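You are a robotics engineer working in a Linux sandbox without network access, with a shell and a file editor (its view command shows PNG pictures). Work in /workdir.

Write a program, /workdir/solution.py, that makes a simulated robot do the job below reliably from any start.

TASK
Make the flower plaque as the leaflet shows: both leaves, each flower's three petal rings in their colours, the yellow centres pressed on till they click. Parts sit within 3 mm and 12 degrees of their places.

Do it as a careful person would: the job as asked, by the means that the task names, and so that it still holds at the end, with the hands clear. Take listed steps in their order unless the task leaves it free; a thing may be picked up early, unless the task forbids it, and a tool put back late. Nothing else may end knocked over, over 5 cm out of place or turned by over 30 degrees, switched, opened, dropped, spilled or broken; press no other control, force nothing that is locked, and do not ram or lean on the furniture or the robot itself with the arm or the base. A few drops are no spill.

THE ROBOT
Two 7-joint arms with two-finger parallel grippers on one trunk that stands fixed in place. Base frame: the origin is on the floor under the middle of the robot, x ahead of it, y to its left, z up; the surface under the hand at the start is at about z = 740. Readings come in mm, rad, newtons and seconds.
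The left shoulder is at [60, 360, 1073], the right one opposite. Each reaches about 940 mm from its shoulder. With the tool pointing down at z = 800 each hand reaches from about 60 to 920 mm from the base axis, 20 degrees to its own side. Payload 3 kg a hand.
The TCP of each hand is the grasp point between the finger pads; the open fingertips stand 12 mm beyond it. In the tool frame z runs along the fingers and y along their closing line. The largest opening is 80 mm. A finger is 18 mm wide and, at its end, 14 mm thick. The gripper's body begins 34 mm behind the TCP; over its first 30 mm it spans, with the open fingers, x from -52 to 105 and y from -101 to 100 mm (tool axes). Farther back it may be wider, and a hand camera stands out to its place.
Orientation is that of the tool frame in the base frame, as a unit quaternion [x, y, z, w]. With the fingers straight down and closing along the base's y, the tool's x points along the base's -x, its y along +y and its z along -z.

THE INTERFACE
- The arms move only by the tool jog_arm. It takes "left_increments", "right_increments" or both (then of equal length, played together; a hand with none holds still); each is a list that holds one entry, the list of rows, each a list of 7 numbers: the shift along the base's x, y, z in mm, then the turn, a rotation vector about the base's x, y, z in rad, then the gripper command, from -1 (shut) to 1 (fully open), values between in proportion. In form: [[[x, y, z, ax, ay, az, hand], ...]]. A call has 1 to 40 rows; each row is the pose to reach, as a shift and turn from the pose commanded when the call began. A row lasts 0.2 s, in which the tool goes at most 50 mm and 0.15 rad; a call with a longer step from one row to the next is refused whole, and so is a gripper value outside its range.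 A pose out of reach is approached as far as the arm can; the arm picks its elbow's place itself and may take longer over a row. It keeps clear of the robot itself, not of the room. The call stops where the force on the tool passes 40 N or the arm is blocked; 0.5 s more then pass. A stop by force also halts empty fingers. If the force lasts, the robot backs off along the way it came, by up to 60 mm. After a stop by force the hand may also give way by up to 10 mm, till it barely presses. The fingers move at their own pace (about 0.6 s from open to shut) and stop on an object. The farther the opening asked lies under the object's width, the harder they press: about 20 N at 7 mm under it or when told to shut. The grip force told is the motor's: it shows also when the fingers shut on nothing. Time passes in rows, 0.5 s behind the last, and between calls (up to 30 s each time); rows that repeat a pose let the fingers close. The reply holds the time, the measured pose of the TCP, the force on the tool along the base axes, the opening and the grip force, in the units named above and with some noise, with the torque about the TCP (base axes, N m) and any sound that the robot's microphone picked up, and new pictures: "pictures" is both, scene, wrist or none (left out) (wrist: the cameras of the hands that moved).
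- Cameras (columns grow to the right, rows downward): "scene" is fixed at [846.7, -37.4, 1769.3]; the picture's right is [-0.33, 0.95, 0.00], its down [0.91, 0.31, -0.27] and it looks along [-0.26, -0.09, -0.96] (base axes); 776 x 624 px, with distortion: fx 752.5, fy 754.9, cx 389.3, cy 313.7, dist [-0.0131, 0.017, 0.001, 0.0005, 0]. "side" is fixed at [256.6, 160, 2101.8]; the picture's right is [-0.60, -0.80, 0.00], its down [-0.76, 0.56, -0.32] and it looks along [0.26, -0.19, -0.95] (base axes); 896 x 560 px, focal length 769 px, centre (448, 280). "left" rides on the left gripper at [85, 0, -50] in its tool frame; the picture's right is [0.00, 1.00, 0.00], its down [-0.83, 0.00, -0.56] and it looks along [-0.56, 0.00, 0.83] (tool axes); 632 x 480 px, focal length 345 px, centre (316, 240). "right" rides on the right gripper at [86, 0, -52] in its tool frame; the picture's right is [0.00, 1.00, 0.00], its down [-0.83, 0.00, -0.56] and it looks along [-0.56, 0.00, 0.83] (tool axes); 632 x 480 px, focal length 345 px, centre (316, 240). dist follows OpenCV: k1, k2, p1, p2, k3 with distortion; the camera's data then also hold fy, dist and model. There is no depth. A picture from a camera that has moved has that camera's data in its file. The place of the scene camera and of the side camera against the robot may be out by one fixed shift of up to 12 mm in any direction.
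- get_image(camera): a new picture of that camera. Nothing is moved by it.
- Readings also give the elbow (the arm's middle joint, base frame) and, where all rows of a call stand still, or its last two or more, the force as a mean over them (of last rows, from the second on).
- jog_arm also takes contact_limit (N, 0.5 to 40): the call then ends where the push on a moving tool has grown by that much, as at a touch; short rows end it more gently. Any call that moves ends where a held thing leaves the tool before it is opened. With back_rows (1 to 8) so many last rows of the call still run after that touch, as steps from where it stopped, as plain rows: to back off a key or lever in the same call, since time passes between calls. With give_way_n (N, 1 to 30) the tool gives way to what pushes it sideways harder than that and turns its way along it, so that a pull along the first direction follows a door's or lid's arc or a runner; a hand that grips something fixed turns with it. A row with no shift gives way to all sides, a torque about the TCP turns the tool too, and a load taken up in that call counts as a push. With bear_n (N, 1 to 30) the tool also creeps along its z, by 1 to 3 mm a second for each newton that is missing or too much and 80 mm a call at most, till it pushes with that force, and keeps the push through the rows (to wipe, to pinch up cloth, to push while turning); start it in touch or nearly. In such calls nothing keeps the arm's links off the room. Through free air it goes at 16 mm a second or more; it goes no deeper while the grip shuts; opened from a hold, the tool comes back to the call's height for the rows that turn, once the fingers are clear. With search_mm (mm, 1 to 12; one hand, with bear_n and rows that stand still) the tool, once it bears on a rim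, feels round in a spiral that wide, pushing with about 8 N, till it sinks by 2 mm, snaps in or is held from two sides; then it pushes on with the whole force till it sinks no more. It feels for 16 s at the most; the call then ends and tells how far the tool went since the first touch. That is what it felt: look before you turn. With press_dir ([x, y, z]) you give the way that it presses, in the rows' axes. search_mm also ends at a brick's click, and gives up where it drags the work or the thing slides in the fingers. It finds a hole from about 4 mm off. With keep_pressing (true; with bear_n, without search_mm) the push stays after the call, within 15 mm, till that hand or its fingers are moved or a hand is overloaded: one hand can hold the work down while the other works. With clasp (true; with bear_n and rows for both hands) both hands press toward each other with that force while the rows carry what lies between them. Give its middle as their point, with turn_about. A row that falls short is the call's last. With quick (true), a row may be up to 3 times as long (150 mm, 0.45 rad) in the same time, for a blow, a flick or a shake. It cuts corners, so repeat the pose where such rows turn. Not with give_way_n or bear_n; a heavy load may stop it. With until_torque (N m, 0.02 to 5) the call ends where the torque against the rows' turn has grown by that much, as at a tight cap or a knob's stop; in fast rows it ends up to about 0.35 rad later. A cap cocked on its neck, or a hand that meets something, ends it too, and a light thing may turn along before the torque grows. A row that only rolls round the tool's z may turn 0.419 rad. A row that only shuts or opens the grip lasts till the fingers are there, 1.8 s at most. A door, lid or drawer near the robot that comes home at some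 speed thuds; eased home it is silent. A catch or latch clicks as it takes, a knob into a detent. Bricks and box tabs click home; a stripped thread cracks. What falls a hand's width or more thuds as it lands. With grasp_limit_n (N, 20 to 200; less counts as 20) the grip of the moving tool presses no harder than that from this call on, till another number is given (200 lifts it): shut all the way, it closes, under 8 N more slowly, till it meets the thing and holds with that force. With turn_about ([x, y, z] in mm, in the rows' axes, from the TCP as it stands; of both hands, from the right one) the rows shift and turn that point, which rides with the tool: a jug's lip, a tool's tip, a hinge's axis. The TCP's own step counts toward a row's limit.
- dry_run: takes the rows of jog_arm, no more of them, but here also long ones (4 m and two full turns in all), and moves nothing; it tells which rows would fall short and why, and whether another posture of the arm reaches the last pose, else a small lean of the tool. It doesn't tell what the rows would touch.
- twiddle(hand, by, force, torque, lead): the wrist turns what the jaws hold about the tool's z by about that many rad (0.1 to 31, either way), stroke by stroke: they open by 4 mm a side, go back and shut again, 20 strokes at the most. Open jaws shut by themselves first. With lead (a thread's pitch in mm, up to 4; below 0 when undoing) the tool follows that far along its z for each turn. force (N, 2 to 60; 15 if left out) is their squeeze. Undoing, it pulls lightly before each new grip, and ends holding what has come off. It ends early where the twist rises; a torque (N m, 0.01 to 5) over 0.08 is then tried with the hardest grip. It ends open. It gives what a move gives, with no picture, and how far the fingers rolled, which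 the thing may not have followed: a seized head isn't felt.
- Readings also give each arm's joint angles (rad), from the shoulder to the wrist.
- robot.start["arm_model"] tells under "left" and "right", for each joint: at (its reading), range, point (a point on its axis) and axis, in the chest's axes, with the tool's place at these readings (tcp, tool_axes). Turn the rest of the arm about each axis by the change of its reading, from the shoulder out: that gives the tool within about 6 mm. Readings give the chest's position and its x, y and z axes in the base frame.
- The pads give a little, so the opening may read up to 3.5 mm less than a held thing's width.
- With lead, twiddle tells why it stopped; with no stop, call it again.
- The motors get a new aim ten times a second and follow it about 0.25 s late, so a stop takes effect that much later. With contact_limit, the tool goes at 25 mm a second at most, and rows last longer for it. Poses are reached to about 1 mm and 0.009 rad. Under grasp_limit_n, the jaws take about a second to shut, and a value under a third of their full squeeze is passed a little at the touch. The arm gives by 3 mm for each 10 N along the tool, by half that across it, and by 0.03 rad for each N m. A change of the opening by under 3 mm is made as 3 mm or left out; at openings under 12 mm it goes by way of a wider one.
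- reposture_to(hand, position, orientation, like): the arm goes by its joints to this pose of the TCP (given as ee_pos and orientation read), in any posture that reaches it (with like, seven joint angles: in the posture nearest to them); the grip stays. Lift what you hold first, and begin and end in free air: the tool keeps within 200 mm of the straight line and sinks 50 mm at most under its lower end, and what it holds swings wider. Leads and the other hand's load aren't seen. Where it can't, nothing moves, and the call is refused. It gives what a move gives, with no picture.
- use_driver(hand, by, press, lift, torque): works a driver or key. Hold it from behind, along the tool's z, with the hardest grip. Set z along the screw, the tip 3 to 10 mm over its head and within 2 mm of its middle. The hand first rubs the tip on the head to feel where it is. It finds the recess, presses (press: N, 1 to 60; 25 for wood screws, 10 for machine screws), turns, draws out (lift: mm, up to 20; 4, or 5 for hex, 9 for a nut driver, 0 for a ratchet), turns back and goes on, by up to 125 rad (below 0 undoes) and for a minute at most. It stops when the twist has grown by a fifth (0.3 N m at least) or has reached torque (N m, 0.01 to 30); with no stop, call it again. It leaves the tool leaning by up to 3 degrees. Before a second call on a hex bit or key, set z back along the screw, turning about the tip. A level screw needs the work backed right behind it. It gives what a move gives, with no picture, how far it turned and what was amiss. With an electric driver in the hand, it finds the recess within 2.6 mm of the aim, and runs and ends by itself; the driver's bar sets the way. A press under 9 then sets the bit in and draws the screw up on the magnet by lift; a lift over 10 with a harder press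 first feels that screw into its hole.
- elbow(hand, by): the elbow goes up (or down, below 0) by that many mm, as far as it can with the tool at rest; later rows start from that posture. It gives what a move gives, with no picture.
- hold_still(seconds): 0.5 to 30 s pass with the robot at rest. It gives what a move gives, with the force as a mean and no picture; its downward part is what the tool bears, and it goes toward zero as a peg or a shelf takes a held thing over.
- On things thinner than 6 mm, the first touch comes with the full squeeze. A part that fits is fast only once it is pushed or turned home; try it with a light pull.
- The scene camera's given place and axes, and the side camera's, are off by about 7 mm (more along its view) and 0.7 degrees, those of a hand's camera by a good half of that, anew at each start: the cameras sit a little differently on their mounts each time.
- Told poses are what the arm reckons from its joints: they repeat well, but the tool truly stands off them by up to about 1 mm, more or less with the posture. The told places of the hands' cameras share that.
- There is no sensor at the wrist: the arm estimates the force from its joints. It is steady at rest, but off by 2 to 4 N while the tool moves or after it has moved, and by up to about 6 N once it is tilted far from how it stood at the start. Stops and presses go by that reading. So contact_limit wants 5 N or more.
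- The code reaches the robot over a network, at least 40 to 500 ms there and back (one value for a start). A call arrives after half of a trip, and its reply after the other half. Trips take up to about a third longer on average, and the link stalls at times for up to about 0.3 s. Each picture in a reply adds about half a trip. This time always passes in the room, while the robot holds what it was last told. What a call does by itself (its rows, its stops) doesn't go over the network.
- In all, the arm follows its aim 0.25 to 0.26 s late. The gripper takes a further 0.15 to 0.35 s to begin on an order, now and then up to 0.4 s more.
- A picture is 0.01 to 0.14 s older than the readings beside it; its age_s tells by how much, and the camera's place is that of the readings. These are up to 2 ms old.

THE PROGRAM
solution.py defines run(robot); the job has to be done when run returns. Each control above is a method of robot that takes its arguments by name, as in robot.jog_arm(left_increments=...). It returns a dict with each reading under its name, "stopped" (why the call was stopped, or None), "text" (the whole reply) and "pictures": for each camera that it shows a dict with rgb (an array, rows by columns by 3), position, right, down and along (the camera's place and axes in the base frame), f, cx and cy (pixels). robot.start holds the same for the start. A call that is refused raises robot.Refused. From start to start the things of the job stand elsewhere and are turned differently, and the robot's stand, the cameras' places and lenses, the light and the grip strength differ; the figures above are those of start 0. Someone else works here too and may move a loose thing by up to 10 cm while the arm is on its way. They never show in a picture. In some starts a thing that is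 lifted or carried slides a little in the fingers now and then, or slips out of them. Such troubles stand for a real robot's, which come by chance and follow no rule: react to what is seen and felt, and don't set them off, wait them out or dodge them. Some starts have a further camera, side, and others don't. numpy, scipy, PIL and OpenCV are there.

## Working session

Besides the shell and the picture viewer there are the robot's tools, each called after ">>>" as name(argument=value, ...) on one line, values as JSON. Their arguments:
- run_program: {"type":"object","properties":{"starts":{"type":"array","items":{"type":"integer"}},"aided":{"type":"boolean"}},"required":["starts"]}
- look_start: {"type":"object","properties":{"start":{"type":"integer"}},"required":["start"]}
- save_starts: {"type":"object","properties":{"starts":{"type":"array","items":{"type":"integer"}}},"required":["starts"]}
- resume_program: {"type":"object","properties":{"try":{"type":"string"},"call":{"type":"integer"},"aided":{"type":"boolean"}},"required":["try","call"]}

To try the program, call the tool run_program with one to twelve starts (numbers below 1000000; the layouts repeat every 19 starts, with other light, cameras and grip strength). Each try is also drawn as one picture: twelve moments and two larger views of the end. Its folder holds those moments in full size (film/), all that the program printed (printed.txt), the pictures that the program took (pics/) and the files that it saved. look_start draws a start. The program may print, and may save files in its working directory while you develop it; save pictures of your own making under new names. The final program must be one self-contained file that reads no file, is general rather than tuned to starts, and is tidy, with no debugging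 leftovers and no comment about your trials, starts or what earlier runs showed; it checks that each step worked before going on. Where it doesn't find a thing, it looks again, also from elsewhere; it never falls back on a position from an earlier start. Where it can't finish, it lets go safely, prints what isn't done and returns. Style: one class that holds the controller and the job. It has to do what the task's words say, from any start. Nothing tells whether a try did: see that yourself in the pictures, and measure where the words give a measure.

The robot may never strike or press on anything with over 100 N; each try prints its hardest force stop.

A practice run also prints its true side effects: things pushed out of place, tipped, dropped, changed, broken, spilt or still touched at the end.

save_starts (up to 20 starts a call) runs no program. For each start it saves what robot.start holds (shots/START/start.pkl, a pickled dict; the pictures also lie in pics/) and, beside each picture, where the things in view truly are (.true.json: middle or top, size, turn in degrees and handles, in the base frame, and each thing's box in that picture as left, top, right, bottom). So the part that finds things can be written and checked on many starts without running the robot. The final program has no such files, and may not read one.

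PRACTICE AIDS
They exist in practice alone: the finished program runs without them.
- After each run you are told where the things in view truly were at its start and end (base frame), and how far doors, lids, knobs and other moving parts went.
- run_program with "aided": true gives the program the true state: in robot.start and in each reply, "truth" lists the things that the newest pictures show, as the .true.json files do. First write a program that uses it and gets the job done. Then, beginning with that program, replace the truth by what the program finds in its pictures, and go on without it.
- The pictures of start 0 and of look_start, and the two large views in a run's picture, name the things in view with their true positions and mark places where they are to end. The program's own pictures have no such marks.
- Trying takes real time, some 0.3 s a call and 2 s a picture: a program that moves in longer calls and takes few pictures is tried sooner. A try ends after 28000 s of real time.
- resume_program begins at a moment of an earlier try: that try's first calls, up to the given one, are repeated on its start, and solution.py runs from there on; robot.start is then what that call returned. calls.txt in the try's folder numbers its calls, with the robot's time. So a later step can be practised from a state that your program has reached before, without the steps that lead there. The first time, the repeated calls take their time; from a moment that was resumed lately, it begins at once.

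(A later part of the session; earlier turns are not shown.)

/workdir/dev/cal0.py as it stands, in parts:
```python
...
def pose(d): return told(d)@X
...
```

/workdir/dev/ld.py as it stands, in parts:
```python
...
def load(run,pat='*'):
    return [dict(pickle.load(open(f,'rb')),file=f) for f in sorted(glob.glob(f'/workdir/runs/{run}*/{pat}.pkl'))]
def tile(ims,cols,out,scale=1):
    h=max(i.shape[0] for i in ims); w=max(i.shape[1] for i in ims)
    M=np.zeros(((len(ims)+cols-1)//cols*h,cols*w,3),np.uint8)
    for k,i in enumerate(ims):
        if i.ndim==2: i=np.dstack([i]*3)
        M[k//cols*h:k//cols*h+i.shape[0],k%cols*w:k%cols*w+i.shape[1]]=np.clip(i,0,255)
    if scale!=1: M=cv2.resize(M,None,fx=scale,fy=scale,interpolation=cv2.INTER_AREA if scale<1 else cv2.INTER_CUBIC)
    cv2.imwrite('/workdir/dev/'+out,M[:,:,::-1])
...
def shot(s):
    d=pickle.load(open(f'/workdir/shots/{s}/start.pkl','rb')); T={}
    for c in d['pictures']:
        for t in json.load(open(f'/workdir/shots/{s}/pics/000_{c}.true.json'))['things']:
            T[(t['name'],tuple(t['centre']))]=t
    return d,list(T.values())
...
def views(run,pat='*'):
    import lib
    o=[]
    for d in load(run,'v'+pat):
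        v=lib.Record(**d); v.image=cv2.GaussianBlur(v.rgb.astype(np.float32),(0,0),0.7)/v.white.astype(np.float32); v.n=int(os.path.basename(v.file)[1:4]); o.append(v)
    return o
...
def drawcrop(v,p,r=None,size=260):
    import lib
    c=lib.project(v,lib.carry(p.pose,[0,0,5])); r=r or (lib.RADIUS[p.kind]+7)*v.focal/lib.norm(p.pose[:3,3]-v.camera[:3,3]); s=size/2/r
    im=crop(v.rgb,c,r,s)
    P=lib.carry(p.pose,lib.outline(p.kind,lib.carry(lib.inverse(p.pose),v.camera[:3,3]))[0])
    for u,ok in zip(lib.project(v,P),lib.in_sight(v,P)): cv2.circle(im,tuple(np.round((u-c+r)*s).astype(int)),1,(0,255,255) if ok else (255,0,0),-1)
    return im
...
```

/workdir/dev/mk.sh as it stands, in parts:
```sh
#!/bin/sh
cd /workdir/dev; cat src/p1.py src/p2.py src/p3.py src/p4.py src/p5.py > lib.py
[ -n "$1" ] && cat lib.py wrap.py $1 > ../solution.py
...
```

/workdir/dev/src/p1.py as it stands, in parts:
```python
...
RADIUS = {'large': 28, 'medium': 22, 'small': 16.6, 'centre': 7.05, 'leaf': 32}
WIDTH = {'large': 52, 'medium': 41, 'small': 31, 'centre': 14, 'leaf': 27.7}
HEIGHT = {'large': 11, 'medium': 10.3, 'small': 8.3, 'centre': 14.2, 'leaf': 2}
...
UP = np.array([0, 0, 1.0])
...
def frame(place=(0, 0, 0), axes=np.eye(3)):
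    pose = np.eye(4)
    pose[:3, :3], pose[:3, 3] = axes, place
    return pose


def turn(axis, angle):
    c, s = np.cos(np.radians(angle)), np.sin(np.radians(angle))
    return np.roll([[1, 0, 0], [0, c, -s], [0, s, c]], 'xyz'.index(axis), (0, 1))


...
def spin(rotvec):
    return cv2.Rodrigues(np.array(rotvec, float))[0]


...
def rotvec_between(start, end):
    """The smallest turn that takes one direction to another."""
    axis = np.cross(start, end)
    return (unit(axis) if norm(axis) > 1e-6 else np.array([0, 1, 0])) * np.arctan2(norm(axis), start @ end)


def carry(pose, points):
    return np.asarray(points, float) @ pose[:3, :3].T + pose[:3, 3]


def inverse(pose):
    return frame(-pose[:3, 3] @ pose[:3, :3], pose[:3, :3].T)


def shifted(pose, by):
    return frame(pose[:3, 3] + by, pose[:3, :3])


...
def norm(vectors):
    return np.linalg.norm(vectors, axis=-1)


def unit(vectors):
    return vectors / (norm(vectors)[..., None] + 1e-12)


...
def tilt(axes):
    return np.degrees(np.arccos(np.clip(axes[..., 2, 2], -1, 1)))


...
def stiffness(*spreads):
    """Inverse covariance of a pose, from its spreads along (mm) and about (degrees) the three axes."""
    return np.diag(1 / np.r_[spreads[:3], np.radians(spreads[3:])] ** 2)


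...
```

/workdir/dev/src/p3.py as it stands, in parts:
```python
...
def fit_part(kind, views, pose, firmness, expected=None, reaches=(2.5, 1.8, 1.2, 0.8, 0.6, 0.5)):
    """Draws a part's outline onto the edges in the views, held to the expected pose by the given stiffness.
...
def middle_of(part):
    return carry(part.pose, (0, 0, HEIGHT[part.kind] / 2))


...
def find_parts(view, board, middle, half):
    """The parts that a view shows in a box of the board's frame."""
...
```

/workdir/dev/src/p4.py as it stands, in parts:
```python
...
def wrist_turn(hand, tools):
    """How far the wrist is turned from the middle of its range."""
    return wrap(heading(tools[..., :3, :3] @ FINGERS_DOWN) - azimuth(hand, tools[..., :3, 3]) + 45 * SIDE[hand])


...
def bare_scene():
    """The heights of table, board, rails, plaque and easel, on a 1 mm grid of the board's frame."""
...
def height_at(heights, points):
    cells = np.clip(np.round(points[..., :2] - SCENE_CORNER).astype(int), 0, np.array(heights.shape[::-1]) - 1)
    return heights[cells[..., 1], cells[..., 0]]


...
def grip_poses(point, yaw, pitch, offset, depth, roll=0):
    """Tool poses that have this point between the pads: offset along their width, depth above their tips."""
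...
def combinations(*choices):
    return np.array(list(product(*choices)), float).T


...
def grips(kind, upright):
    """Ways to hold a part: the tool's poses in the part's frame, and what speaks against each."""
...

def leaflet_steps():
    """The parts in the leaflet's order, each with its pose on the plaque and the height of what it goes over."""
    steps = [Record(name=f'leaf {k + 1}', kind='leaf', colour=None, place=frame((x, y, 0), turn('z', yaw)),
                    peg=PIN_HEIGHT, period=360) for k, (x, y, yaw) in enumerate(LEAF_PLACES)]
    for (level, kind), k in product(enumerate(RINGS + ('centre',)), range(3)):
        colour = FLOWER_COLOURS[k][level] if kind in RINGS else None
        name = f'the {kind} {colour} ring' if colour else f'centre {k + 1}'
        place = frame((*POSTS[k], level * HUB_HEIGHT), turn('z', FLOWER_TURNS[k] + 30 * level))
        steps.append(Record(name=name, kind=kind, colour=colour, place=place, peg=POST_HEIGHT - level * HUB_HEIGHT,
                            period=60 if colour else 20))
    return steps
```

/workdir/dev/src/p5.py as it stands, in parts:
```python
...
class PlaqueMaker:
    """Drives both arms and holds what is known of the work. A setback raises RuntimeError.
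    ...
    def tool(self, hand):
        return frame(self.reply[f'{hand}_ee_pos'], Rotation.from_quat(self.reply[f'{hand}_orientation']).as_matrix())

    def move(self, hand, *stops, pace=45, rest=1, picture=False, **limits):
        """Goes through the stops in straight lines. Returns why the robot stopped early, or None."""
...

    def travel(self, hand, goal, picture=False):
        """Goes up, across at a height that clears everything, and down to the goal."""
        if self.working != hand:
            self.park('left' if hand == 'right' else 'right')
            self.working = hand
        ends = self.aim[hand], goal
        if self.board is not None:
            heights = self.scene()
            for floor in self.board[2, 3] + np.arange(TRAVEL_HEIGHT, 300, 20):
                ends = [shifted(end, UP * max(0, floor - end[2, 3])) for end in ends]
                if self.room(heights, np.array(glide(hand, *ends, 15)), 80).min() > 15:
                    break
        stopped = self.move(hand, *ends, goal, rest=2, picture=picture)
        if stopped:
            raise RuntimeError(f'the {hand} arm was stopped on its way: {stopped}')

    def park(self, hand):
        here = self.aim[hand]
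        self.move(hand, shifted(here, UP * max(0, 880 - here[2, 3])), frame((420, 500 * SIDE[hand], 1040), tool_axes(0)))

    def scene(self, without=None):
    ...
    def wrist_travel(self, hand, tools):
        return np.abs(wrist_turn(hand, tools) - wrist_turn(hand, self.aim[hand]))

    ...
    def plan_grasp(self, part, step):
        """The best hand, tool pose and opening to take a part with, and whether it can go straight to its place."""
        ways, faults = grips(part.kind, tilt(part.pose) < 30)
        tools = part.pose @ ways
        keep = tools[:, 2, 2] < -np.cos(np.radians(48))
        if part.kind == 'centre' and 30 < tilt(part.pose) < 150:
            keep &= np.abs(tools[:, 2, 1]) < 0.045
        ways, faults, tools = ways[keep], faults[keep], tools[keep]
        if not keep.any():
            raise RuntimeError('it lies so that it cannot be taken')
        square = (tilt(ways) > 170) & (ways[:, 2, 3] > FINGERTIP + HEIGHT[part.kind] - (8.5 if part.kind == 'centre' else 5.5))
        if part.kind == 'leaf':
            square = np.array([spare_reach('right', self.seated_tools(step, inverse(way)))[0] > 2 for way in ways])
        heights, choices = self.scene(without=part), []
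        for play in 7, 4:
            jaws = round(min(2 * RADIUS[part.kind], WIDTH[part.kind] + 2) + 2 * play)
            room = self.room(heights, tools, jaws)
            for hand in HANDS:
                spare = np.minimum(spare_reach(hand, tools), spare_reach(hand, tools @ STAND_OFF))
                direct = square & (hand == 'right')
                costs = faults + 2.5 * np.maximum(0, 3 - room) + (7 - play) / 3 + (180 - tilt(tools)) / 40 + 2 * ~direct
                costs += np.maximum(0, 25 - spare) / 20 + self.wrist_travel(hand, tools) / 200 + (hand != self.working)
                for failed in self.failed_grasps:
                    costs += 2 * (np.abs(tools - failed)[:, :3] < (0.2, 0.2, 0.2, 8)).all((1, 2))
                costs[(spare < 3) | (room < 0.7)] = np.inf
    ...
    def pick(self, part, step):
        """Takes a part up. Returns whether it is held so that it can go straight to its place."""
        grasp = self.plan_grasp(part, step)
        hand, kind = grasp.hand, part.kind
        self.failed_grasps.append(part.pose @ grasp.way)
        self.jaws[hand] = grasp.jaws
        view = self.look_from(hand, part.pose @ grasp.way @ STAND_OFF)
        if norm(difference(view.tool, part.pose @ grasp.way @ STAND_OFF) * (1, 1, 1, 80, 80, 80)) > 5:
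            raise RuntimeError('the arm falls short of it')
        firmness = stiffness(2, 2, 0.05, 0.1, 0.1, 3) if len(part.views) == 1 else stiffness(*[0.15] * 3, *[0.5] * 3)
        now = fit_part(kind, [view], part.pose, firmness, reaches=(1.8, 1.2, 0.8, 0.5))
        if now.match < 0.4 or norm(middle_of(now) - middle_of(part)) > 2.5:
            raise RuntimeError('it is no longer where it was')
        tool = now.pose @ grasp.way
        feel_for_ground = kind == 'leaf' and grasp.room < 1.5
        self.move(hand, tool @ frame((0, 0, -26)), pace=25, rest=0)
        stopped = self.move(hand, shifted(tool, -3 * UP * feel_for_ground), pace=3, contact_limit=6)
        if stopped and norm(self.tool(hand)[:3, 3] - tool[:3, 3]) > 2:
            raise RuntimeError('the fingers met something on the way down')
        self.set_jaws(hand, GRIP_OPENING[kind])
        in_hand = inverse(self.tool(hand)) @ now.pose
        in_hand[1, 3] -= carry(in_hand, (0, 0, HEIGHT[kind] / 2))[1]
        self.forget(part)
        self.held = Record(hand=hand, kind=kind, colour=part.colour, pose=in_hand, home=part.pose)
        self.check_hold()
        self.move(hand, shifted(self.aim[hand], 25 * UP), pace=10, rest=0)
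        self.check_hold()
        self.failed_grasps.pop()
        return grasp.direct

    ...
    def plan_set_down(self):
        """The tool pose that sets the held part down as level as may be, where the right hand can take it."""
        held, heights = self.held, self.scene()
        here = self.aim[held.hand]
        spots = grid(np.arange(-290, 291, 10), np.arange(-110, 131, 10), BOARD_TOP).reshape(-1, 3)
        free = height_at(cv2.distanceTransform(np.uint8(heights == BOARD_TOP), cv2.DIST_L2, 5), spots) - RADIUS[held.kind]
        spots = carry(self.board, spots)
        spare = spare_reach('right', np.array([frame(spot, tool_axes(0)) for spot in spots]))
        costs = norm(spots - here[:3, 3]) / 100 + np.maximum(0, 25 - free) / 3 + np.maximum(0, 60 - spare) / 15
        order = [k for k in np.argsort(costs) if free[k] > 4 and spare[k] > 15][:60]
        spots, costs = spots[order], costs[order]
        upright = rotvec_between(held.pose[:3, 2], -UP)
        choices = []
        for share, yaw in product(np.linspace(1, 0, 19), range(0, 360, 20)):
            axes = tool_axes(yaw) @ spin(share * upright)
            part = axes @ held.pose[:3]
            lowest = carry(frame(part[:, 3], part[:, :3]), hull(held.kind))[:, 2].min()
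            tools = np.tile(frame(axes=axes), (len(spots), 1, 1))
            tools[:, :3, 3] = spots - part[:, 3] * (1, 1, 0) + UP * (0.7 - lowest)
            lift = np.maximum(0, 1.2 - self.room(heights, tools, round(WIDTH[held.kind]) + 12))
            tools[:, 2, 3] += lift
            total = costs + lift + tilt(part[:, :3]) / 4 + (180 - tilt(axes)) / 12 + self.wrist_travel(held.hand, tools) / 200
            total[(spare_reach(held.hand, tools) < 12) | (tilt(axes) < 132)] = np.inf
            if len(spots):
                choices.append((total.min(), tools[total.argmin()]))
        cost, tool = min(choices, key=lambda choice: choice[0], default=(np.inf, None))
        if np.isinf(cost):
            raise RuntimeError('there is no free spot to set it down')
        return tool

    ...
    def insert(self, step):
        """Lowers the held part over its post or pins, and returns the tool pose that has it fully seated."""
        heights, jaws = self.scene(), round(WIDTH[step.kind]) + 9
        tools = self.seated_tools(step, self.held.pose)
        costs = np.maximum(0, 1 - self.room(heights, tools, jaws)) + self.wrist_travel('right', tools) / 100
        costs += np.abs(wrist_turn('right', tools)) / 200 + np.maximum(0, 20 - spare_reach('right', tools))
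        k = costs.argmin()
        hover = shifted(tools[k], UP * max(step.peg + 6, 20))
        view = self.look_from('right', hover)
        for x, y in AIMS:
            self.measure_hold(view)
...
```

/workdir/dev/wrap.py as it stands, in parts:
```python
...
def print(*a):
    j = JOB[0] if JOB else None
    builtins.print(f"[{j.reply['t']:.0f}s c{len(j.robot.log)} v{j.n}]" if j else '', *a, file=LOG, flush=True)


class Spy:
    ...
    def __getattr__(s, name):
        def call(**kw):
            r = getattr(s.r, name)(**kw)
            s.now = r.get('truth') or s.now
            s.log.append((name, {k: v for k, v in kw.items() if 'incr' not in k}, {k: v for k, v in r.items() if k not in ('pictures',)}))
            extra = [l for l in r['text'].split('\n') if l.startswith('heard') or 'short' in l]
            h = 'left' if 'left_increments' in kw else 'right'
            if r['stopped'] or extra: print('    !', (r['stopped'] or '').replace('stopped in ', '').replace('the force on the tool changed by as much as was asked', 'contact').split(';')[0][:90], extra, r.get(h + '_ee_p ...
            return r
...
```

```bash
cd /workdir/dev; cat > a3.py <<'E'
from ld import *; import sys, lib; from lib import *
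C=pickle.load(open(glob.glob(f'/workdir/runs/{sys.argv[1]}/calls.pkl')[0],'rb'))
d,_=shot(16); print([ (np.round(j['range'],2).tolist()) for j in d['arm_model']['right']['joints']] if 'joints' in d['arm_model']['right'] else d['arm_model']['right'])
prev=None
for k,(n,kw,r) in enumerate(C):
    q=np.array(r['right_joint angles']); 
    if prev is None or abs(q-prev).max()>0.25:
        T=frame(r['right_ee_pos'],Rotation.from_quat(r['right_orientation']).as_matrix())
        if int(sys.argv[2])<=k<=int(sys.argv[3]): print(k,np.round(q,2),np.round(r['right_elbow']),np.round(T[:3,3]),'wrist %.0f lean %.0f'%(wrist_turn('right',T),180-tilt(T)),'SHORT' if 'short' in r['text'] else '')
        prev=q
print([l for l in C[119][2]['text'].split('\n') if 'short' in l])
E
python a3.py 010_start16 0 200
```

```text
{'at': [-0.07121, -0.39514, 0.00942, 2.53963, 0.00401, 0.99693, -0.0651], 'range': [[-2.86234, 2.86234], [-1.72788, 1.72788], [-2.86234, 2.86234], [0.10472, 3.03687], [-2.86234, 2.86234], [-0.57596, 3.12414], [-3.64774, 2.07694]], 'point': [[60.0, -360.0, 0.0], [60.0, -360.0, 0.0], [-61.3, -351.4, 291.7], [14.7, -356.0, 323.4], [381.2, -379.4, 184.3], [381.2, -379.4, 184.3], [469.1, -385.1, 77.3]], 'axis': [[0.0, 0.0, 1.0], [0.0711, 0.9975, 0.0], [-0.3839, 0.0274, 0.923], [0.0624, 0.998, -0.0036], [0.8381, -0.0544, -0.5428], [0.0645, 0.9979, -0.0003], [0.0001, -0.0003, -1.0]], 'slides': [False, False, False, False, False, False, False], 'tcp': [469.1, -385.1, -22.7], 'tool_axes': [[-1.0, -0.0006, -0.0001], [-0.0006, 1.0, -0.0003], [0.0001, -0.0003, -1.0]]}
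0 [-0.07 -0.39  0.01  2.54  0.    1.   -0.06] [  15. -356. 1396.] [ 469. -385. 1050.] wrist -41 lean 0 
1 [ 0.12 -0.29  0.3   2.4   0.1   1.02  0.36] [  43. -337. 1398.] [ 469. -170. 1060.] wrist -70 lean 0 
2 [ 0.02  0.39  0.2   1.92 -0.1   0.84  0.28] [ 256. -338. 1334.] [ 669. -227.  930.] wrist -57 lean 0 
4 [ 0.32  0.27 -0.11  2.29 -0.64  0.21  0.97] [ 219. -318. 1355.] [ 635. -217.  912.] wrist -67 lean 25 
5 [ 0.41  0.47 -0.13  1.82 -0.21  0.85  1.62] [ 263. -283. 1317.] [ 690. -196.  923.] wrist -128 lean 12 
6 [-0.39  0.51  0.56  1.88 -0.08  0.78 -1.27] [ 275. -402. 1315.] [ 698. -260.  924.] wrist 28 lean 12 
7 [-0.39  0.37  0.62  2.17 -0.73  0.46 -2.21] [ 241. -384. 1344.] [ 652. -220.  919.] wrist 113 lean 18 
8 [-0.37  0.68  0.69  1.62 -0.44  1.1  -2.55] [ 311. -401. 1278.] [ 715. -229.  927.] wrist 115 lean 5 
9 [-0.87 -0.49  0.52  2.6   0.29  0.99 -0.68] [  36. -268. 1385.] [ 433. -488. 1035.] wrist -19 lean 0 
18 [-0.82  0.51  0.62  1.8  -0.36  1.12 -0.04] [ 240. -482. 1317.] [ 646. -530.  937.] wrist -29 lean 10 
19 [-0.61  0.47  0.73  1.9  -0.33  1.09  0.27] [ 254. -429. 1327.] [ 647. -330.  936.] wrist -48 lean 10 
20 [-0.27  0.61  0.75  1.71 -0.36  1.15  0.59] [ 298. -368. 1297.] [ 646. -129.  938.] wrist -66 lean 10 
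21 [-0.22  1.08  0.99  1.13 -0.94  1.28 -2.18] [ 367. -356. 1183.] [ 792. -112.  944.] wrist 101 lean 5 
22 [-0.63  0.97  1.04  1.41 -0.91  1.18 -2.37] [ 332. -471. 1216.] [ 792. -311.  943.] wrist 116 lean 5 
23 [-0.87  1.    1.02  1.34 -0.89  1.18 -2.68] [ 301. -535. 1208.] [ 792. -511.  944.] wrist 132 lean 5 
24 [-0.26  1.26  0.97  1.04 -0.97  1.25 -2.91] [ 382. -376. 1124.] [ 811. -178.  842.] wrist 141 lean 0 
25 [-0.14  1.18  0.7   1.01 -0.71  1.17 -0.2 ] [ 381. -350. 1135.] [ 815. -174.  834.] wrist -19 lean 0 
26 [ 0.01  1.14  0.42  0.99 -0.43  1.1   1.92] [ 378. -323. 1138.] [ 818. -171.  823.] wrist -146 lean 0 
31 [-0.36  1.09  0.82  1.47 -0.89  0.98 -0.61] [ 367. -413. 1170.] [ 742. -181.  792.] wrist 15 lean 0 
37 [-0.35  1.15  0.78  1.12 -0.78  1.16 -0.63] [ 373. -412. 1150.] [ 821. -279.  843.] wrist 9 lean 0 
38 [-0.36  1.18  0.8   1.12 -0.83  1.14 -1.06] [ 375. -417. 1139.] [ 818. -280.  822.] wrist 35 lean 0 
43 [-0.29  0.68  0.49  1.85 -0.45  0.73  1.74] [ 315. -395. 1274.] [ 688. -252.  829.] wrist -129 lean 0 
50 [-1.05  0.76  0.61  1.88  0.19  0.64  1.37] [ 234. -567. 1256.] [ 650. -601.  820.] wrist -143 lean 30 
51 [-1.18  0.84  0.86  1.88 -0.71  0.7  -0.69] [ 222. -587. 1243.] [ 665. -574.  835.] wrist 16 lean 10 
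52 [-1.26  0.95  0.97  1.84 -0.72  0.78 -1.05] [ 211. -610. 1219.] [ 666. -570.  836.] wrist 34 lean 15 
53 [-1.27  1.27  1.1   1.52 -0.64  1.16 -1.87] [ 222. -637. 1132.] [ 674. -591.  810.] wrist 74 lean 29 
58 [-0.44  1.01  0.88  1.66 -0.93  0.95 -0.77] [ 354. -427. 1197.] [ 699. -164.  806.] wrist 28 lean 0 
64 [-0.02  1.12  0.93  1.35 -0.92  1.12 -0.71] [ 367. -299. 1167.] [658.  59. 840.] wrist 20 lean 0 
70 [-0.54  1.05  0.9   1.59 -0.95  0.99 -1.08] [ 351. -457. 1185.] [ 731. -237.  807.] wrist 45 lean 0 
76 [ 0.04  1.26  0.84  0.95 -1.13  1.2  -1.61] [ 375. -287. 1116.] [798. -47. 836.] wrist 72 lean 15 
77 [-0.02  1.35  0.91  0.88 -1.06  1.16 -2.22] [ 381. -301. 1094.] [812. -64. 821.] wrist 102 lean 8 
82 [-0.65  0.91  0.85  1.8  -1.06  0.91 -1.22] [ 322. -483. 1225.] [ 699. -309.  806.] wrist 63 lean 8 
88 [ 0.11  1.38  0.85  0.89 -1.41  0.86 -2.08] [ 371. -262. 1081.] [819.  38. 823.] wrist 107 lean 30 
90 [-1.09 -0.5   0.87  2.52  0.39  1.04 -0.86] [  67. -239. 1376.] [ 464. -440. 1022.] wrist -14 lean 3 
106 [-2.15 -1.06  2.44  1.31  0.71  1.03 -0.56] [ 272. -133. 1174.] [704.  -1. 820.] wrist -32 lean 0 
111 [-2.26 -0.88  2.47  1.69  0.7   0.83 -1.15] [ 281. -173. 1225.] [ 700. -165.  806.] wrist -2 lean 0 
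117 [-2.86 -1.19  2.15  1.28  1.26  1.26 -1.91] [ 377. -340. 1148.] [ 776. -569.  836.] wrist 32 lean 15 
118 [-2.75 -1.25  2.06  1.25  1.09  1.24 -3.14] [ 377. -308. 1135.] [ 778. -551.  838.] wrist 110 lean 0 
119 [-2.85 -1.63  1.54  1.    1.69  1.73 -2.88] [ 386. -349. 1058.] [ 779. -563.  834.] wrist 96 lean 10 SHORT
122 [-2.65 -1.45  1.77  1.41  1.69  1.4  -1.64] [ 377. -283. 1093.] [ 771. -566.  836.] wrist 11 lean 15 
123 [-2.86 -1.61  1.57  0.99  1.58  1.68 -0.3 ] [ 386. -350. 1061.] [ 776. -577.  833.] wrist -51 lean 8 SHORT
125 [-2.76 -1.4   1.85  1.28  1.57  1.44 -1.94] [ 382. -316. 1104.] [ 776. -570.  835.] wrist 31 lean 15 
126 [-2.68 -1.47  1.77  1.23  1.41  1.42 -3.19] [ 379. -291. 1088.] [ 778. -551.  837.] wrist 110 lean 0 
127 [-2.86 -1.6   1.6   1.06  1.76  1.7  -2.43] [ 386. -351. 1060.] [ 782. -571.  828.] wrist 67 lean 14 SHORT
129 [-2.49 -1.55  1.72  1.38  1.35  1.22 -2.43] [ 361. -233. 1067.] [ 779. -527.  833.] wrist 68 lean 15 
130 [-2.68 -1.36  1.87  1.41  1.58  1.32 -1.65] [ 376. -290. 1114.] [ 772. -566.  836.] wrist 12 lean 15 
131 [-2.86 -1.68  1.52  1.18  2.06  1.79 -2.12] [ 385. -351. 1044.] [ 779. -579.  831.] wrist 45 lean 25 SHORT
133 [-2.73 -1.58  1.63  1.29  1.81  1.6  -1.93] [ 382. -308. 1066.] [ 776. -569.  836.] wrist 32 lean 15 
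134 [-2.67 -1.52  1.71  1.24  1.48  1.46 -3.2 ] [ 378. -288. 1079.] [ 778. -551.  837.] wrist 110 lean 0 
135 [-2.8  -1.53  1.75  1.02  1.38  1.49 -2.13] [ 385. -329. 1069.] [ 789. -558.  817.] wrist 55 lean 5 
140 [-2.5  -1.54  1.93  1.19  0.66  1.11 -1.62] [ 360. -233. 1053.] [ 783. -495.  789.] wrist 46 lean 40 
145 [-2.7  -1.15  2.19  1.31  0.95  1.15 -1.99] [ 367. -290. 1159.] [ 784. -492.  840.] wrist 45 lean 0 
146 [-2.71 -1.2   2.17  1.3   1.    1.15 -1.67] [ 371. -291. 1144.] [ 783. -500.  821.] wrist 26 lean 0 
151 [-2.2  -1.1   2.18  1.58  1.02  1.03 -1.58] [ 294. -156. 1174.] [ 731. -236.  806.] wrist 15 lean 0 
157 [-2.76 -1.35  2.15  0.92  0.77  1.14 -2.04] [ 381. -307. 1097.] [ 851. -464.  834.] wrist 62 lean 15 
158 [-2.85 -1.59  1.6   0.66  1.42  1.53 -1.61] [ 386. -349. 1065.] [ 848. -470.  848.] wrist 34 lean 8 SHORT
161 [-2.68 -1.56  1.75  0.9   1.23  1.29 -2.13] [ 380. -293. 1063.] [ 852. -464.  835.] wrist 62 lean 15 
162 [-2.86 -1.58  1.62  0.66  1.43  1.53 -1.51] [ 386. -351. 1066.] [ 847. -471.  848.] wrist 28 lean 6 SHORT
164 [-2.86 -1.68  1.56  0.81  1.8   1.48 -1.37] [ 385. -353. 1039.] [ 852. -499.  803.] wrist 12 lean 8 SHORT
170 [-2.56 -1.39  1.62  1.3   1.42  1.49 -3.6 ] [ 366. -258. 1127.] [ 792. -512.  944.] wrist 132 lean 5 
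171 [-2.52 -1.5   1.79  1.3   1.53  1.13 -3.48] [ 365. -242. 1076.] [ 829. -484.  834.] wrist 124 lean 15 
172 [-2.74 -1.54  1.72  1.07  1.74  1.4  -1.4 ] [ 383. -312. 1070.] [ 844. -504.  838.] wrist 6 lean 15 
173 [-2.74 -1.54  1.78  1.    1.53  1.3  -0.73] [ 382. -309. 1065.] [ 848. -495.  820.] wrist -28 lean 8 
178 [-2.04 -1.31  1.88  1.83  1.53  1.19 -1.43] [ 271. -117. 1131.] [ 698. -311.  805.] wrist -7 lean 8 
184 [-2.69 -1.48  1.86  0.8   1.31  1.44 -1.02] [ 380. -294. 1078.] [ 852. -367.  839.] wrist -5 lean 0 
185 [-2.66 -1.51  1.84  0.86  1.34  1.41 -0.09] [ 378. -285. 1071.] [ 846. -372.  819.] wrist -59 lean 0 
190 [-1.9  -1.38  1.86  1.63  1.39  1.28 -0.86] [ 238.  -89. 1110.] [ 699. -165.  806.] wrist -32 lean 0 
196 [-2.09 -1.41  1.87  1.11  1.28  1.37 -0.7 ] [ 285. -124. 1099.] [754. -49. 840.] wrist -29 lean 0 
['right hand out of reach, approached as far as the arm can: row 5 (row 5: joint 1 at its end (1 is at the shoulder); short by 4.0 mm and 0.07 rad)']
```

```bash
cd /workdir/dev; cat > a4.py <<'E'
from ld import *; import lib; from lib import *
V=[v for v in views('010_start5') if 74<=v.n<80]
ims=[]
for g in (V[:3],V[3:]):
    ps=[p for v in g for p in find_parts(v,v.board,carry(inverse(v.board),[464,-136,747])[:2],(40,40)) if p.kind=='centre']
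    for p in ps: print(p.pose[:3,2],middle_of(p),p.match)
    poses=[p.pose for p in ps]; poses+=[q@frame((0,0,14.2),turn('x',180)) for q in poses]
    fs=[fit_part('centre',g,q,stiffness(9,9,9,20,20,20)) for q in poses]
    print([(f.pose[:3,2].round(2),round(f.match,2)) for f in fs])
    b=max(fs,key=lambda f:f.match)
    ims+=[drawcrop(v,b,r=70,size=400) for v in g]
print([t for t in V[0].truth if t['name']=='flower centre'])
tile(ims,3,'a.png')
E
python a4.py
```

```text
[-0.56   0.828  0.005] [ 464.327 -137.073  748.116] 0.8658305363450246
[-0.568  0.823  0.002] [ 464.123 -136.331  747.779] 0.8506302338963501
[-0.542  0.84   0.005] [ 465.677 -137.057  748.161] 0.7422949955512048
[(array([-0.55,  0.84,  0.01]), np.float64(0.7)), (array([-0.54,  0.84,  0.01]), np.float64(0.71)), (array([-0.54,  0.84,  0.01]), np.float64(0.7)), (array([ 0.47, -0.86,  0.21]), np.float64(0.59)), (array([ 0.49, -0.84,  0.21]), np.float64(0.58)), (array([ 0.46, -0.86,  0.21]), np.float64(0.59))]
[-0.525  0.851  0.001] [ 464.713 -137.131  747.805] 0.8413378385957222
[-0.561  0.828  0.01 ] [ 464.217 -137.716  748.02 ] 0.8133853839165142
[-0.555  0.832 -0.002] [ 464.327 -136.717  747.794] 0.8241845849601724
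[(array([-0.53,  0.85,  0.02]), np.float64(0.76)), (array([-0.53,  0.85,  0.02]), np.float64(0.76)), (array([-0.53,  0.85,  0.02]), np.float64(0.76)), (array([ 0.5 , -0.85,  0.15]), np.float64(0.59)), (array([ 0.5 , -0.85,  0.15]), np.float64(0.59)), (array([ 0.49, -0.86,  0.15]), np.float64(0.59))]
[{'name': 'flower centre', 'centre': [502.0, -226.0, 755.0], 'size': [14.0, 14.0, 15.0], 'yaw': 105.0, 'tilt': 0, 'foot_top_z': [748.0, 763.0]}, {'name': 'flower centre', 'centre': [524.0, 84.0, 755.0], 'size': [14.0, 14.0, 15.0], 'yaw': 140.0, 'tilt': 0, 'foot_top_z': [748.0, 763.0]}, {'name': 'flower centre', 'centre': [464.0, -136.0, 747.0], 'size': [14.0, 14.0, 15.0], 'yaw': -147.0, 'tilt': 90, 'foot_top_z': [737.0, 757.0]}]
```

View /workdir/dev/a.png

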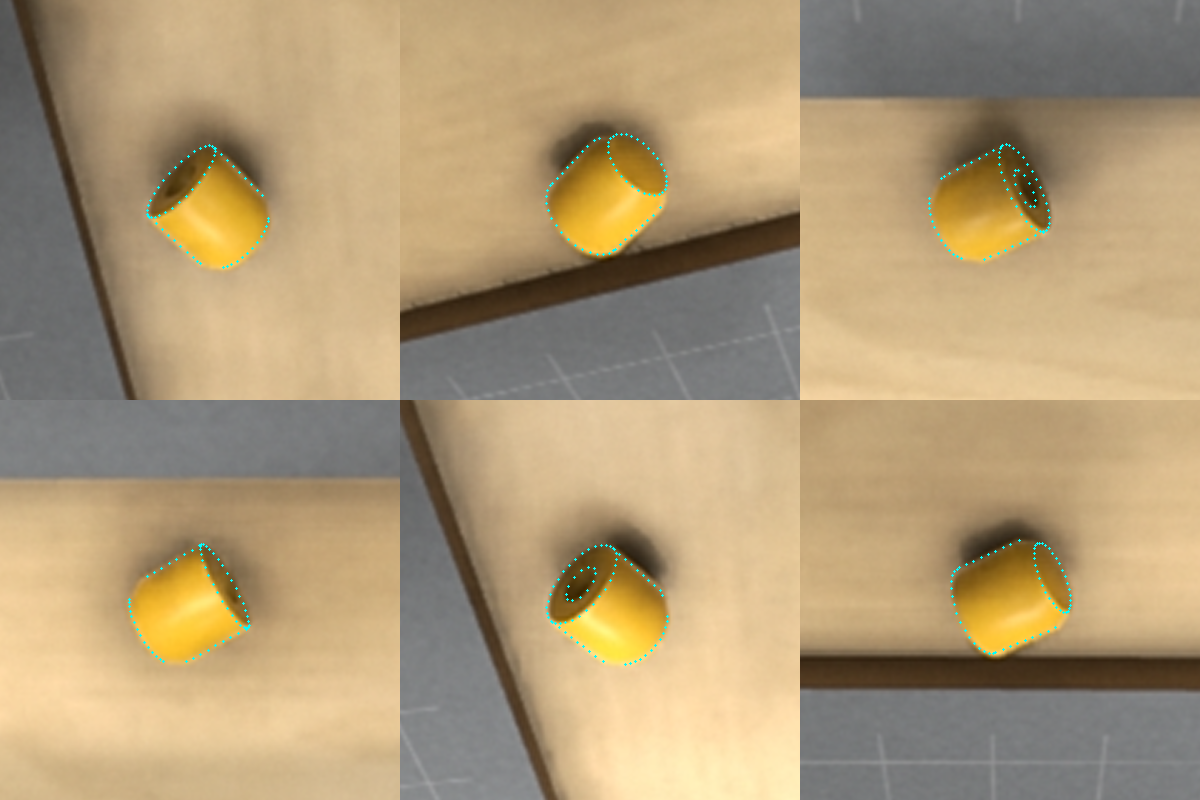

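```bash
cd /workdir/dev; cat > ed.py <<'E'
def sub(f,a,b,n=1):
    f='/workdir/dev/'+f
    s=open(f).read(); assert s.count(a)>=1,(f,a); assert n==0 or s.count(a)==n,(f,a,s.count(a)); open(f,'w').write(s.replace(a,b))
E
python - <<'E'
from ed import sub
f='src/p5.py'
sub('src/p4.py','''def leaflet_steps():''','''def grips_from_above(part):
    """The ways to hold a part as it lies. A centre on its side may also be taken askew, only to be moved."""
    ways, faults = grips(part.kind, tilt(part.pose) < 30)
    tools = part.pose @ ways
    keep = tilt(tools) > 132
    if part.kind != 'centre' or not 30 < tilt(part.pose) < 150:
        return ways[keep], faults[keep]
    keep &= np.abs(tools[:, 2, 1]) < 0.045
    yaw, pitch, offset, depth = combinations(range(0, 360, 10), (-20, 0, 20), (-4, 0, 4), (2.5, 4))
    askew = inverse(part.pose) @ grip_poses(middle_of(part), yaw, pitch, offset, depth)
    return np.r_[ways[keep], askew], np.r_[faults[keep], 30 + np.abs(pitch) / 10 + np.abs(offset) / 4 - depth / 2]


def leaflet_steps():''')
sub(f,'''        ways, faults = grips(part.kind, tilt(part.pose) < 30)
        tools = part.pose @ ways
        keep = tools[:, 2, 2] < -np.cos(np.radians(48))
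        if part.kind == 'centre' and 30 < tilt(part.pose) < 150:
            keep &= np.abs(tools[:, 2, 1]) < 0.045
        ways, faults, tools = ways[keep], faults[keep], tools[keep]
        if not keep.any():
            raise RuntimeError('it lies so that it cannot be taken')
''','''        ways, faults = grips_from_above(part)
        if not len(ways):
            raise RuntimeError('it lies so that it cannot be taken')
        tools = part.pose @ ways
''')
sub(f,'''            jaws = round(min(2 * RADIUS[part.kind], WIDTH[part.kind] + 2) + 2 * play)
''','''            jaws = WIDTH[part.kind] + 2 + 2 * play
''')
sub('src/p1.py',"'centre': 14, 'leaf': 27.7}","'centre': 14, 'leaf': 28}")
sub(f,"round(WIDTH[held.kind]) + 12","WIDTH[held.kind] + 12")
sub(f,"round(WIDTH[step.kind]) + 9","WIDTH[step.kind] + 9")
sub(f,'''        stopped = self.move(hand, shifted(tool, -3 * UP * feel_for_ground), pace=3, contact_limit=6)
        if stopped and norm(self.tool(hand)[:3, 3] - tool[:3, 3]) > 2:
            raise RuntimeError('the fingers met something on the way down')
''','''        self.move(hand, shifted(tool, -3 * UP * feel_for_ground), pace=3, contact_limit=6)
        if norm(self.tool(hand)[:3, 3] - tool[:3, 3]) > 2 + 2 * feel_for_ground:
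            raise RuntimeError('the fingers do not get down to it')
''')
sub(f,'''    def travel(self, hand, goal, picture=False):
        """Goes up, across at a height that clears everything, and down to the goal."""
        if self.working != hand:
            self.park('left' if hand == 'right' else 'right')
            self.working = hand
''','''    def raise_elbow(self, hand):
        """The elbow wanders sideways as the wrist turns to and fro; this brings it back on top."""
        if abs(self.reply[f'{hand}_joint angles'][2]) > 0.5:
            self.reply = self.robot.elbow(hand=hand, by=300)

    def travel(self, hand, goal, picture=False):
        """Goes up, across at a height that clears everything, and down to the goal."""
        if self.working != hand:
            self.park('left' if hand == 'right' else 'right')
            self.working = hand
        if not self.held:
            self.raise_elbow(hand)
''')
sub(f,'''        here = self.aim[hand]
        self.move(hand, shifted(here, UP * max(0, 880''','''        here = self.aim[hand]
        self.raise_elbow(hand)
        self.move(hand, shifted(here, UP * max(0, 880''')
sub(f,'''        costs = norm(spots - here[:3, 3]) / 100 + np.maximum(0, 25 - free) / 3 + np.maximum(0, 60 - spare) / 15
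''','''        costs = norm(spots - here[:3, 3]) / 100 + np.maximum(0, 25 - free) / 3 + np.maximum(0, 60 - spare) / 15
        costs += np.maximum(0, 70 - free) / 15 * (held.kind == 'centre' and tilt(held.pose) < 150)
''')
sub(f,'''            total = costs + lift + tilt(part[:, :3]) / 4 + (180 - tilt(axes)) / 12 + self.wrist_travel(held.hand, tools) / 200
''','''            slope = tilt(part)
            unsettled = slope / 4 if slope < 34 or held.kind != 'centre' else 15 + abs(slope - 90) / 4
            total = costs + lift + unsettled + (180 - tilt(axes)) / 12 + self.wrist_travel(held.hand, tools) / 200
''')
sub('wrap.py',"            if r['stopped'] or extra","""            if name == 'elbow':
                h = kw['hand']; b = s.log[-2][2]
                print('    elbow', h, np.round(b[h + '_joint angles'][2], 2), '->', np.round(r[h + '_joint angles'][2], 2), 'dt %.1f' % (r['t'] - b['t']), 'moved', np.array(r[h + '_ee_pos']) - b[h + '_ee_pos'], r['text'].split('\\n')[0][:80])
            if r['stopped'] or extra""")
E
./mk.sh none.py; cat > a5.py <<'E'
from ld import *; import lib; from lib import *
d,T=shot(5)
class R: start=d
j=PlaqueMaker(R); j.board=j.plaque=frame((613,-180,760),turn('z',-90)); j.working='right'
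steps=leaflet_steps(); j.done=steps[:11]
import time
for x,y in (464.5,-136.8),(477.5,-136.8),(520,-20),(700,120),(773,-100),(650,-508):
  for yaw in 0,33,90,123,180,270:
    z=747 if height_at(bare_scene(),carry(inverse(j.board),[x,y,0]))<-15 else 755
    ax=turn('z',yaw)@turn('y',90)@turn('z',17); p=Record(kind='centre',colour=None,pose=frame(np.array([x,y,z])-7.1*ax[:,2],ax),views=[],match=1)
    out=''; t0=time.time()
    for stage in range(4):
        j.loose=[p]
        try: g=j.plan_grasp(p,steps[11])
        except RuntimeError as e: out+=' FAIL'; break
        Tt=p.pose@g.way; out+=f' | {g.hand[0]} c{g.cost:.0f} lean {180-tilt(Tt):.0f} rel {180-tilt(g.way):.0f} room {g.room:.1f}'
        j.loose=[]; j.held=Record(hand=g.hand,kind='centre',pose=inverse(g.way)); j.aim[g.hand]=Tt
        S=j.plan_set_down(); P=S@j.held.pose; out+=f' -> {P[:2,3].round()} tilt {tilt(P):.0f} lean {180-tilt(S):.0f}'
        if tilt(P)<34: break
        a=unit(P[:3,2]*[1,1,0]); ax=spin(rotvec_between(P[:3,2],a))@P[:3,:3]; m=carry(P,[0,0,7.1]); m[2]=755
        p=Record(kind='centre',colour=None,pose=frame(m-7.1*a,ax),views=[],match=1)
    print(x,y,yaw,out)
E
python a5.py
```

```text
464.5 -136.8 0  | r c23 lean 36 rel 54 room 1.0 -> [563.  40.] tilt 24 lean 30
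464.5 -136.8 33  | r c25 lean 20 rel 70 room 2.0 -> [563.  40.] tilt 31 lean 39
464.5 -136.8 90  | r c30 lean 0 rel 90 room 3.0 -> [563.  40.] tilt 90 lean 0 | r c22 lean 44 rel 46 room 0.7 -> [563.  50.] tilt 20 lean 26
464.5 -136.8 123  | r c30 lean 0 rel 90 room 3.0 -> [563.  40.] tilt 90 lean 0 | r c22 lean 44 rel 46 room 0.7 -> [563.  50.] tilt 20 lean 26
464.5 -136.8 180  | r c22 lean 44 rel 46 room 0.7 -> [563.  40.] tilt 20 lean 26
464.5 -136.8 270  | r c30 lean 0 rel 90 room 3.0 -> [563.  40.] tilt 90 lean 0 | l c23 lean 44 rel 46 room 0.7 -> [563.  40.] tilt 20 lean 26
477.5 -136.8 0  | r c25 lean 12 rel 78 room 2.5 -> [563.  40.] tilt 30 lean 48
477.5 -136.8 33  | r c31 lean 0 rel 90 room 3.0 -> [563.  40.] tilt 90 lean 0 | l c24 lean 44 rel 46 room 0.7 -> [573.  50.] tilt 20 lean 26
477.5 -136.8 90  | r c31 lean 0 rel 90 room 3.0 -> [563.  40.] tilt 90 lean 0 | r c22 lean 44 rel 46 room 0.7 -> [563.  50.] tilt 20 lean 26
477.5 -136.8 123  | r c31 lean 0 rel 90 room 3.0 -> [563.  40.] tilt 90 lean 0 | r c22 lean 44 rel 46 room 0.7 -> [563.  50.] tilt 20 lean 26
477.5 -136.8 180  | r c22 lean 44 rel 46 room 0.7 -> [563.  40.] tilt 20 lean 26
477.5 -136.8 270  | r c31 lean 0 rel 90 room 3.0 -> [563.  40.] tilt 90 lean 0 | l c24 lean 44 rel 46 room 0.7 -> [563.  40.] tilt 20 lean 26
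520 -20 0  | r c23 lean 44 rel 46 room 0.7 -> [563.  40.] tilt 20 lean 26
520 -20 33  | r c23 lean 40 rel 50 room 0.9 -> [563.  40.] tilt 22 lean 28
520 -20 90  | r c22 lean 44 rel 46 room 0.7 -> [563.  40.] tilt 20 lean 26
520 -20 123  | r c22 lean 44 rel 46 room 0.7 -> [563.  40.] tilt 20 lean 26
520 -20 180  | r c22 lean 44 rel 46 room 0.7 -> [563.  40.] tilt 20 lean 26
520 -20 270  | l c23 lean 44 rel 46 room 0.7 -> [563.  40.] tilt 20 lean 26
700 120 0  | l c26 lean 20 rel 70 room 1.9 -> [663.  60.] tilt 31 lean 39
700 120 33  | l c25 lean 28 rel 62 room 1.4 -> [663.  60.] tilt 31 lean 31
700 120 90  | l c24 lean 44 rel 46 room 0.7 -> [663.  60.] tilt 20 lean 26
700 120 123  | l c25 lean 36 rel 54 room 1.0 -> [663.  60.] tilt 24 lean 30
700 120 180  | r c21 lean 44 rel 46 room 1.1 -> [653.  60.] tilt 20 lean 26
700 120 270  | l c23 lean 44 rel 46 room 0.7 -> [663.  60.] tilt 20 lean 26
773 -100 0  | r c30 lean 8 rel 98 room 2.8 -> [683.  30.] tilt 93 lean 5 | l c23 lean 20 rel 70 room 2.9 -> [673.  40.] tilt 31 lean 39
773 -100 33  | r c34 lean 20 rel 107 room 2.9 -> [683.  30.] tilt 95 lean 12 | l c24 lean 44 rel 46 room 0.8 -> [673.  40.] tilt 20 lean 26
773 -100 90  | r c34 lean 20 rel 90 room 2.9 -> [683.  30.] tilt 90 lean 0 | r c24 lean 36 rel 54 room 1.0 -> [673.  40.] tilt 24 lean 30
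773 -100 123  | r c35 lean 20 rel 79 room 2.9 -> [683.  30.] tilt 79 lean 0 | r c21 lean 44 rel 46 room 1.2 -> [673.  40.] tilt 20 lean 26
773 -100 180  | r c24 lean 24 rel 66 room 1.7 -> [573.  40.] tilt 33 lean 33
773 -100 270  | r c35 lean 20 rel 90 room 2.9 -> [683.  30.] tilt 90 lean 0 | r c23 lean 44 rel 46 room 0.7 -> [683.  30.] tilt 20 lean 26
650 -508 0  | r c31 lean 0 rel 90 room 3.0 -> [ 653. -420.] tilt 90 lean 0 | r c24 lean 36 rel 54 room 1.0 -> [ 663. -420.] tilt 24 lean 30
650 -508 33  | r c31 lean 0 rel 90 room 3.0 -> [ 653. -420.] tilt 90 lean 0 | r c22 lean 44 rel 46 room 0.7 -> [ 663. -410.] tilt 20 lean 26
650 -508 90  | r c24 lean 24 rel 66 room 1.7 -> [ 653. -420.] tilt 33 lean 33
650 -508 123  | r c31 lean 0 rel 90 room 3.0 -> [ 653. -420.] tilt 90 lean 0 | r c22 lean 44 rel 46 room 0.7 -> [ 643. -410.] tilt 20 lean 26
650 -508 180  | r c31 lean 0 rel 90 room 3.0 -> [ 653. -420.] tilt 90 lean 0 | r c23 lean 44 rel 46 room 0.7 -> [ 643. -420.] tilt 20 lean 26
650 -508 270  | r c23 lean 44 rel 46 room 0.7 -> [ 653. -420.] tilt 20 lean 26
```

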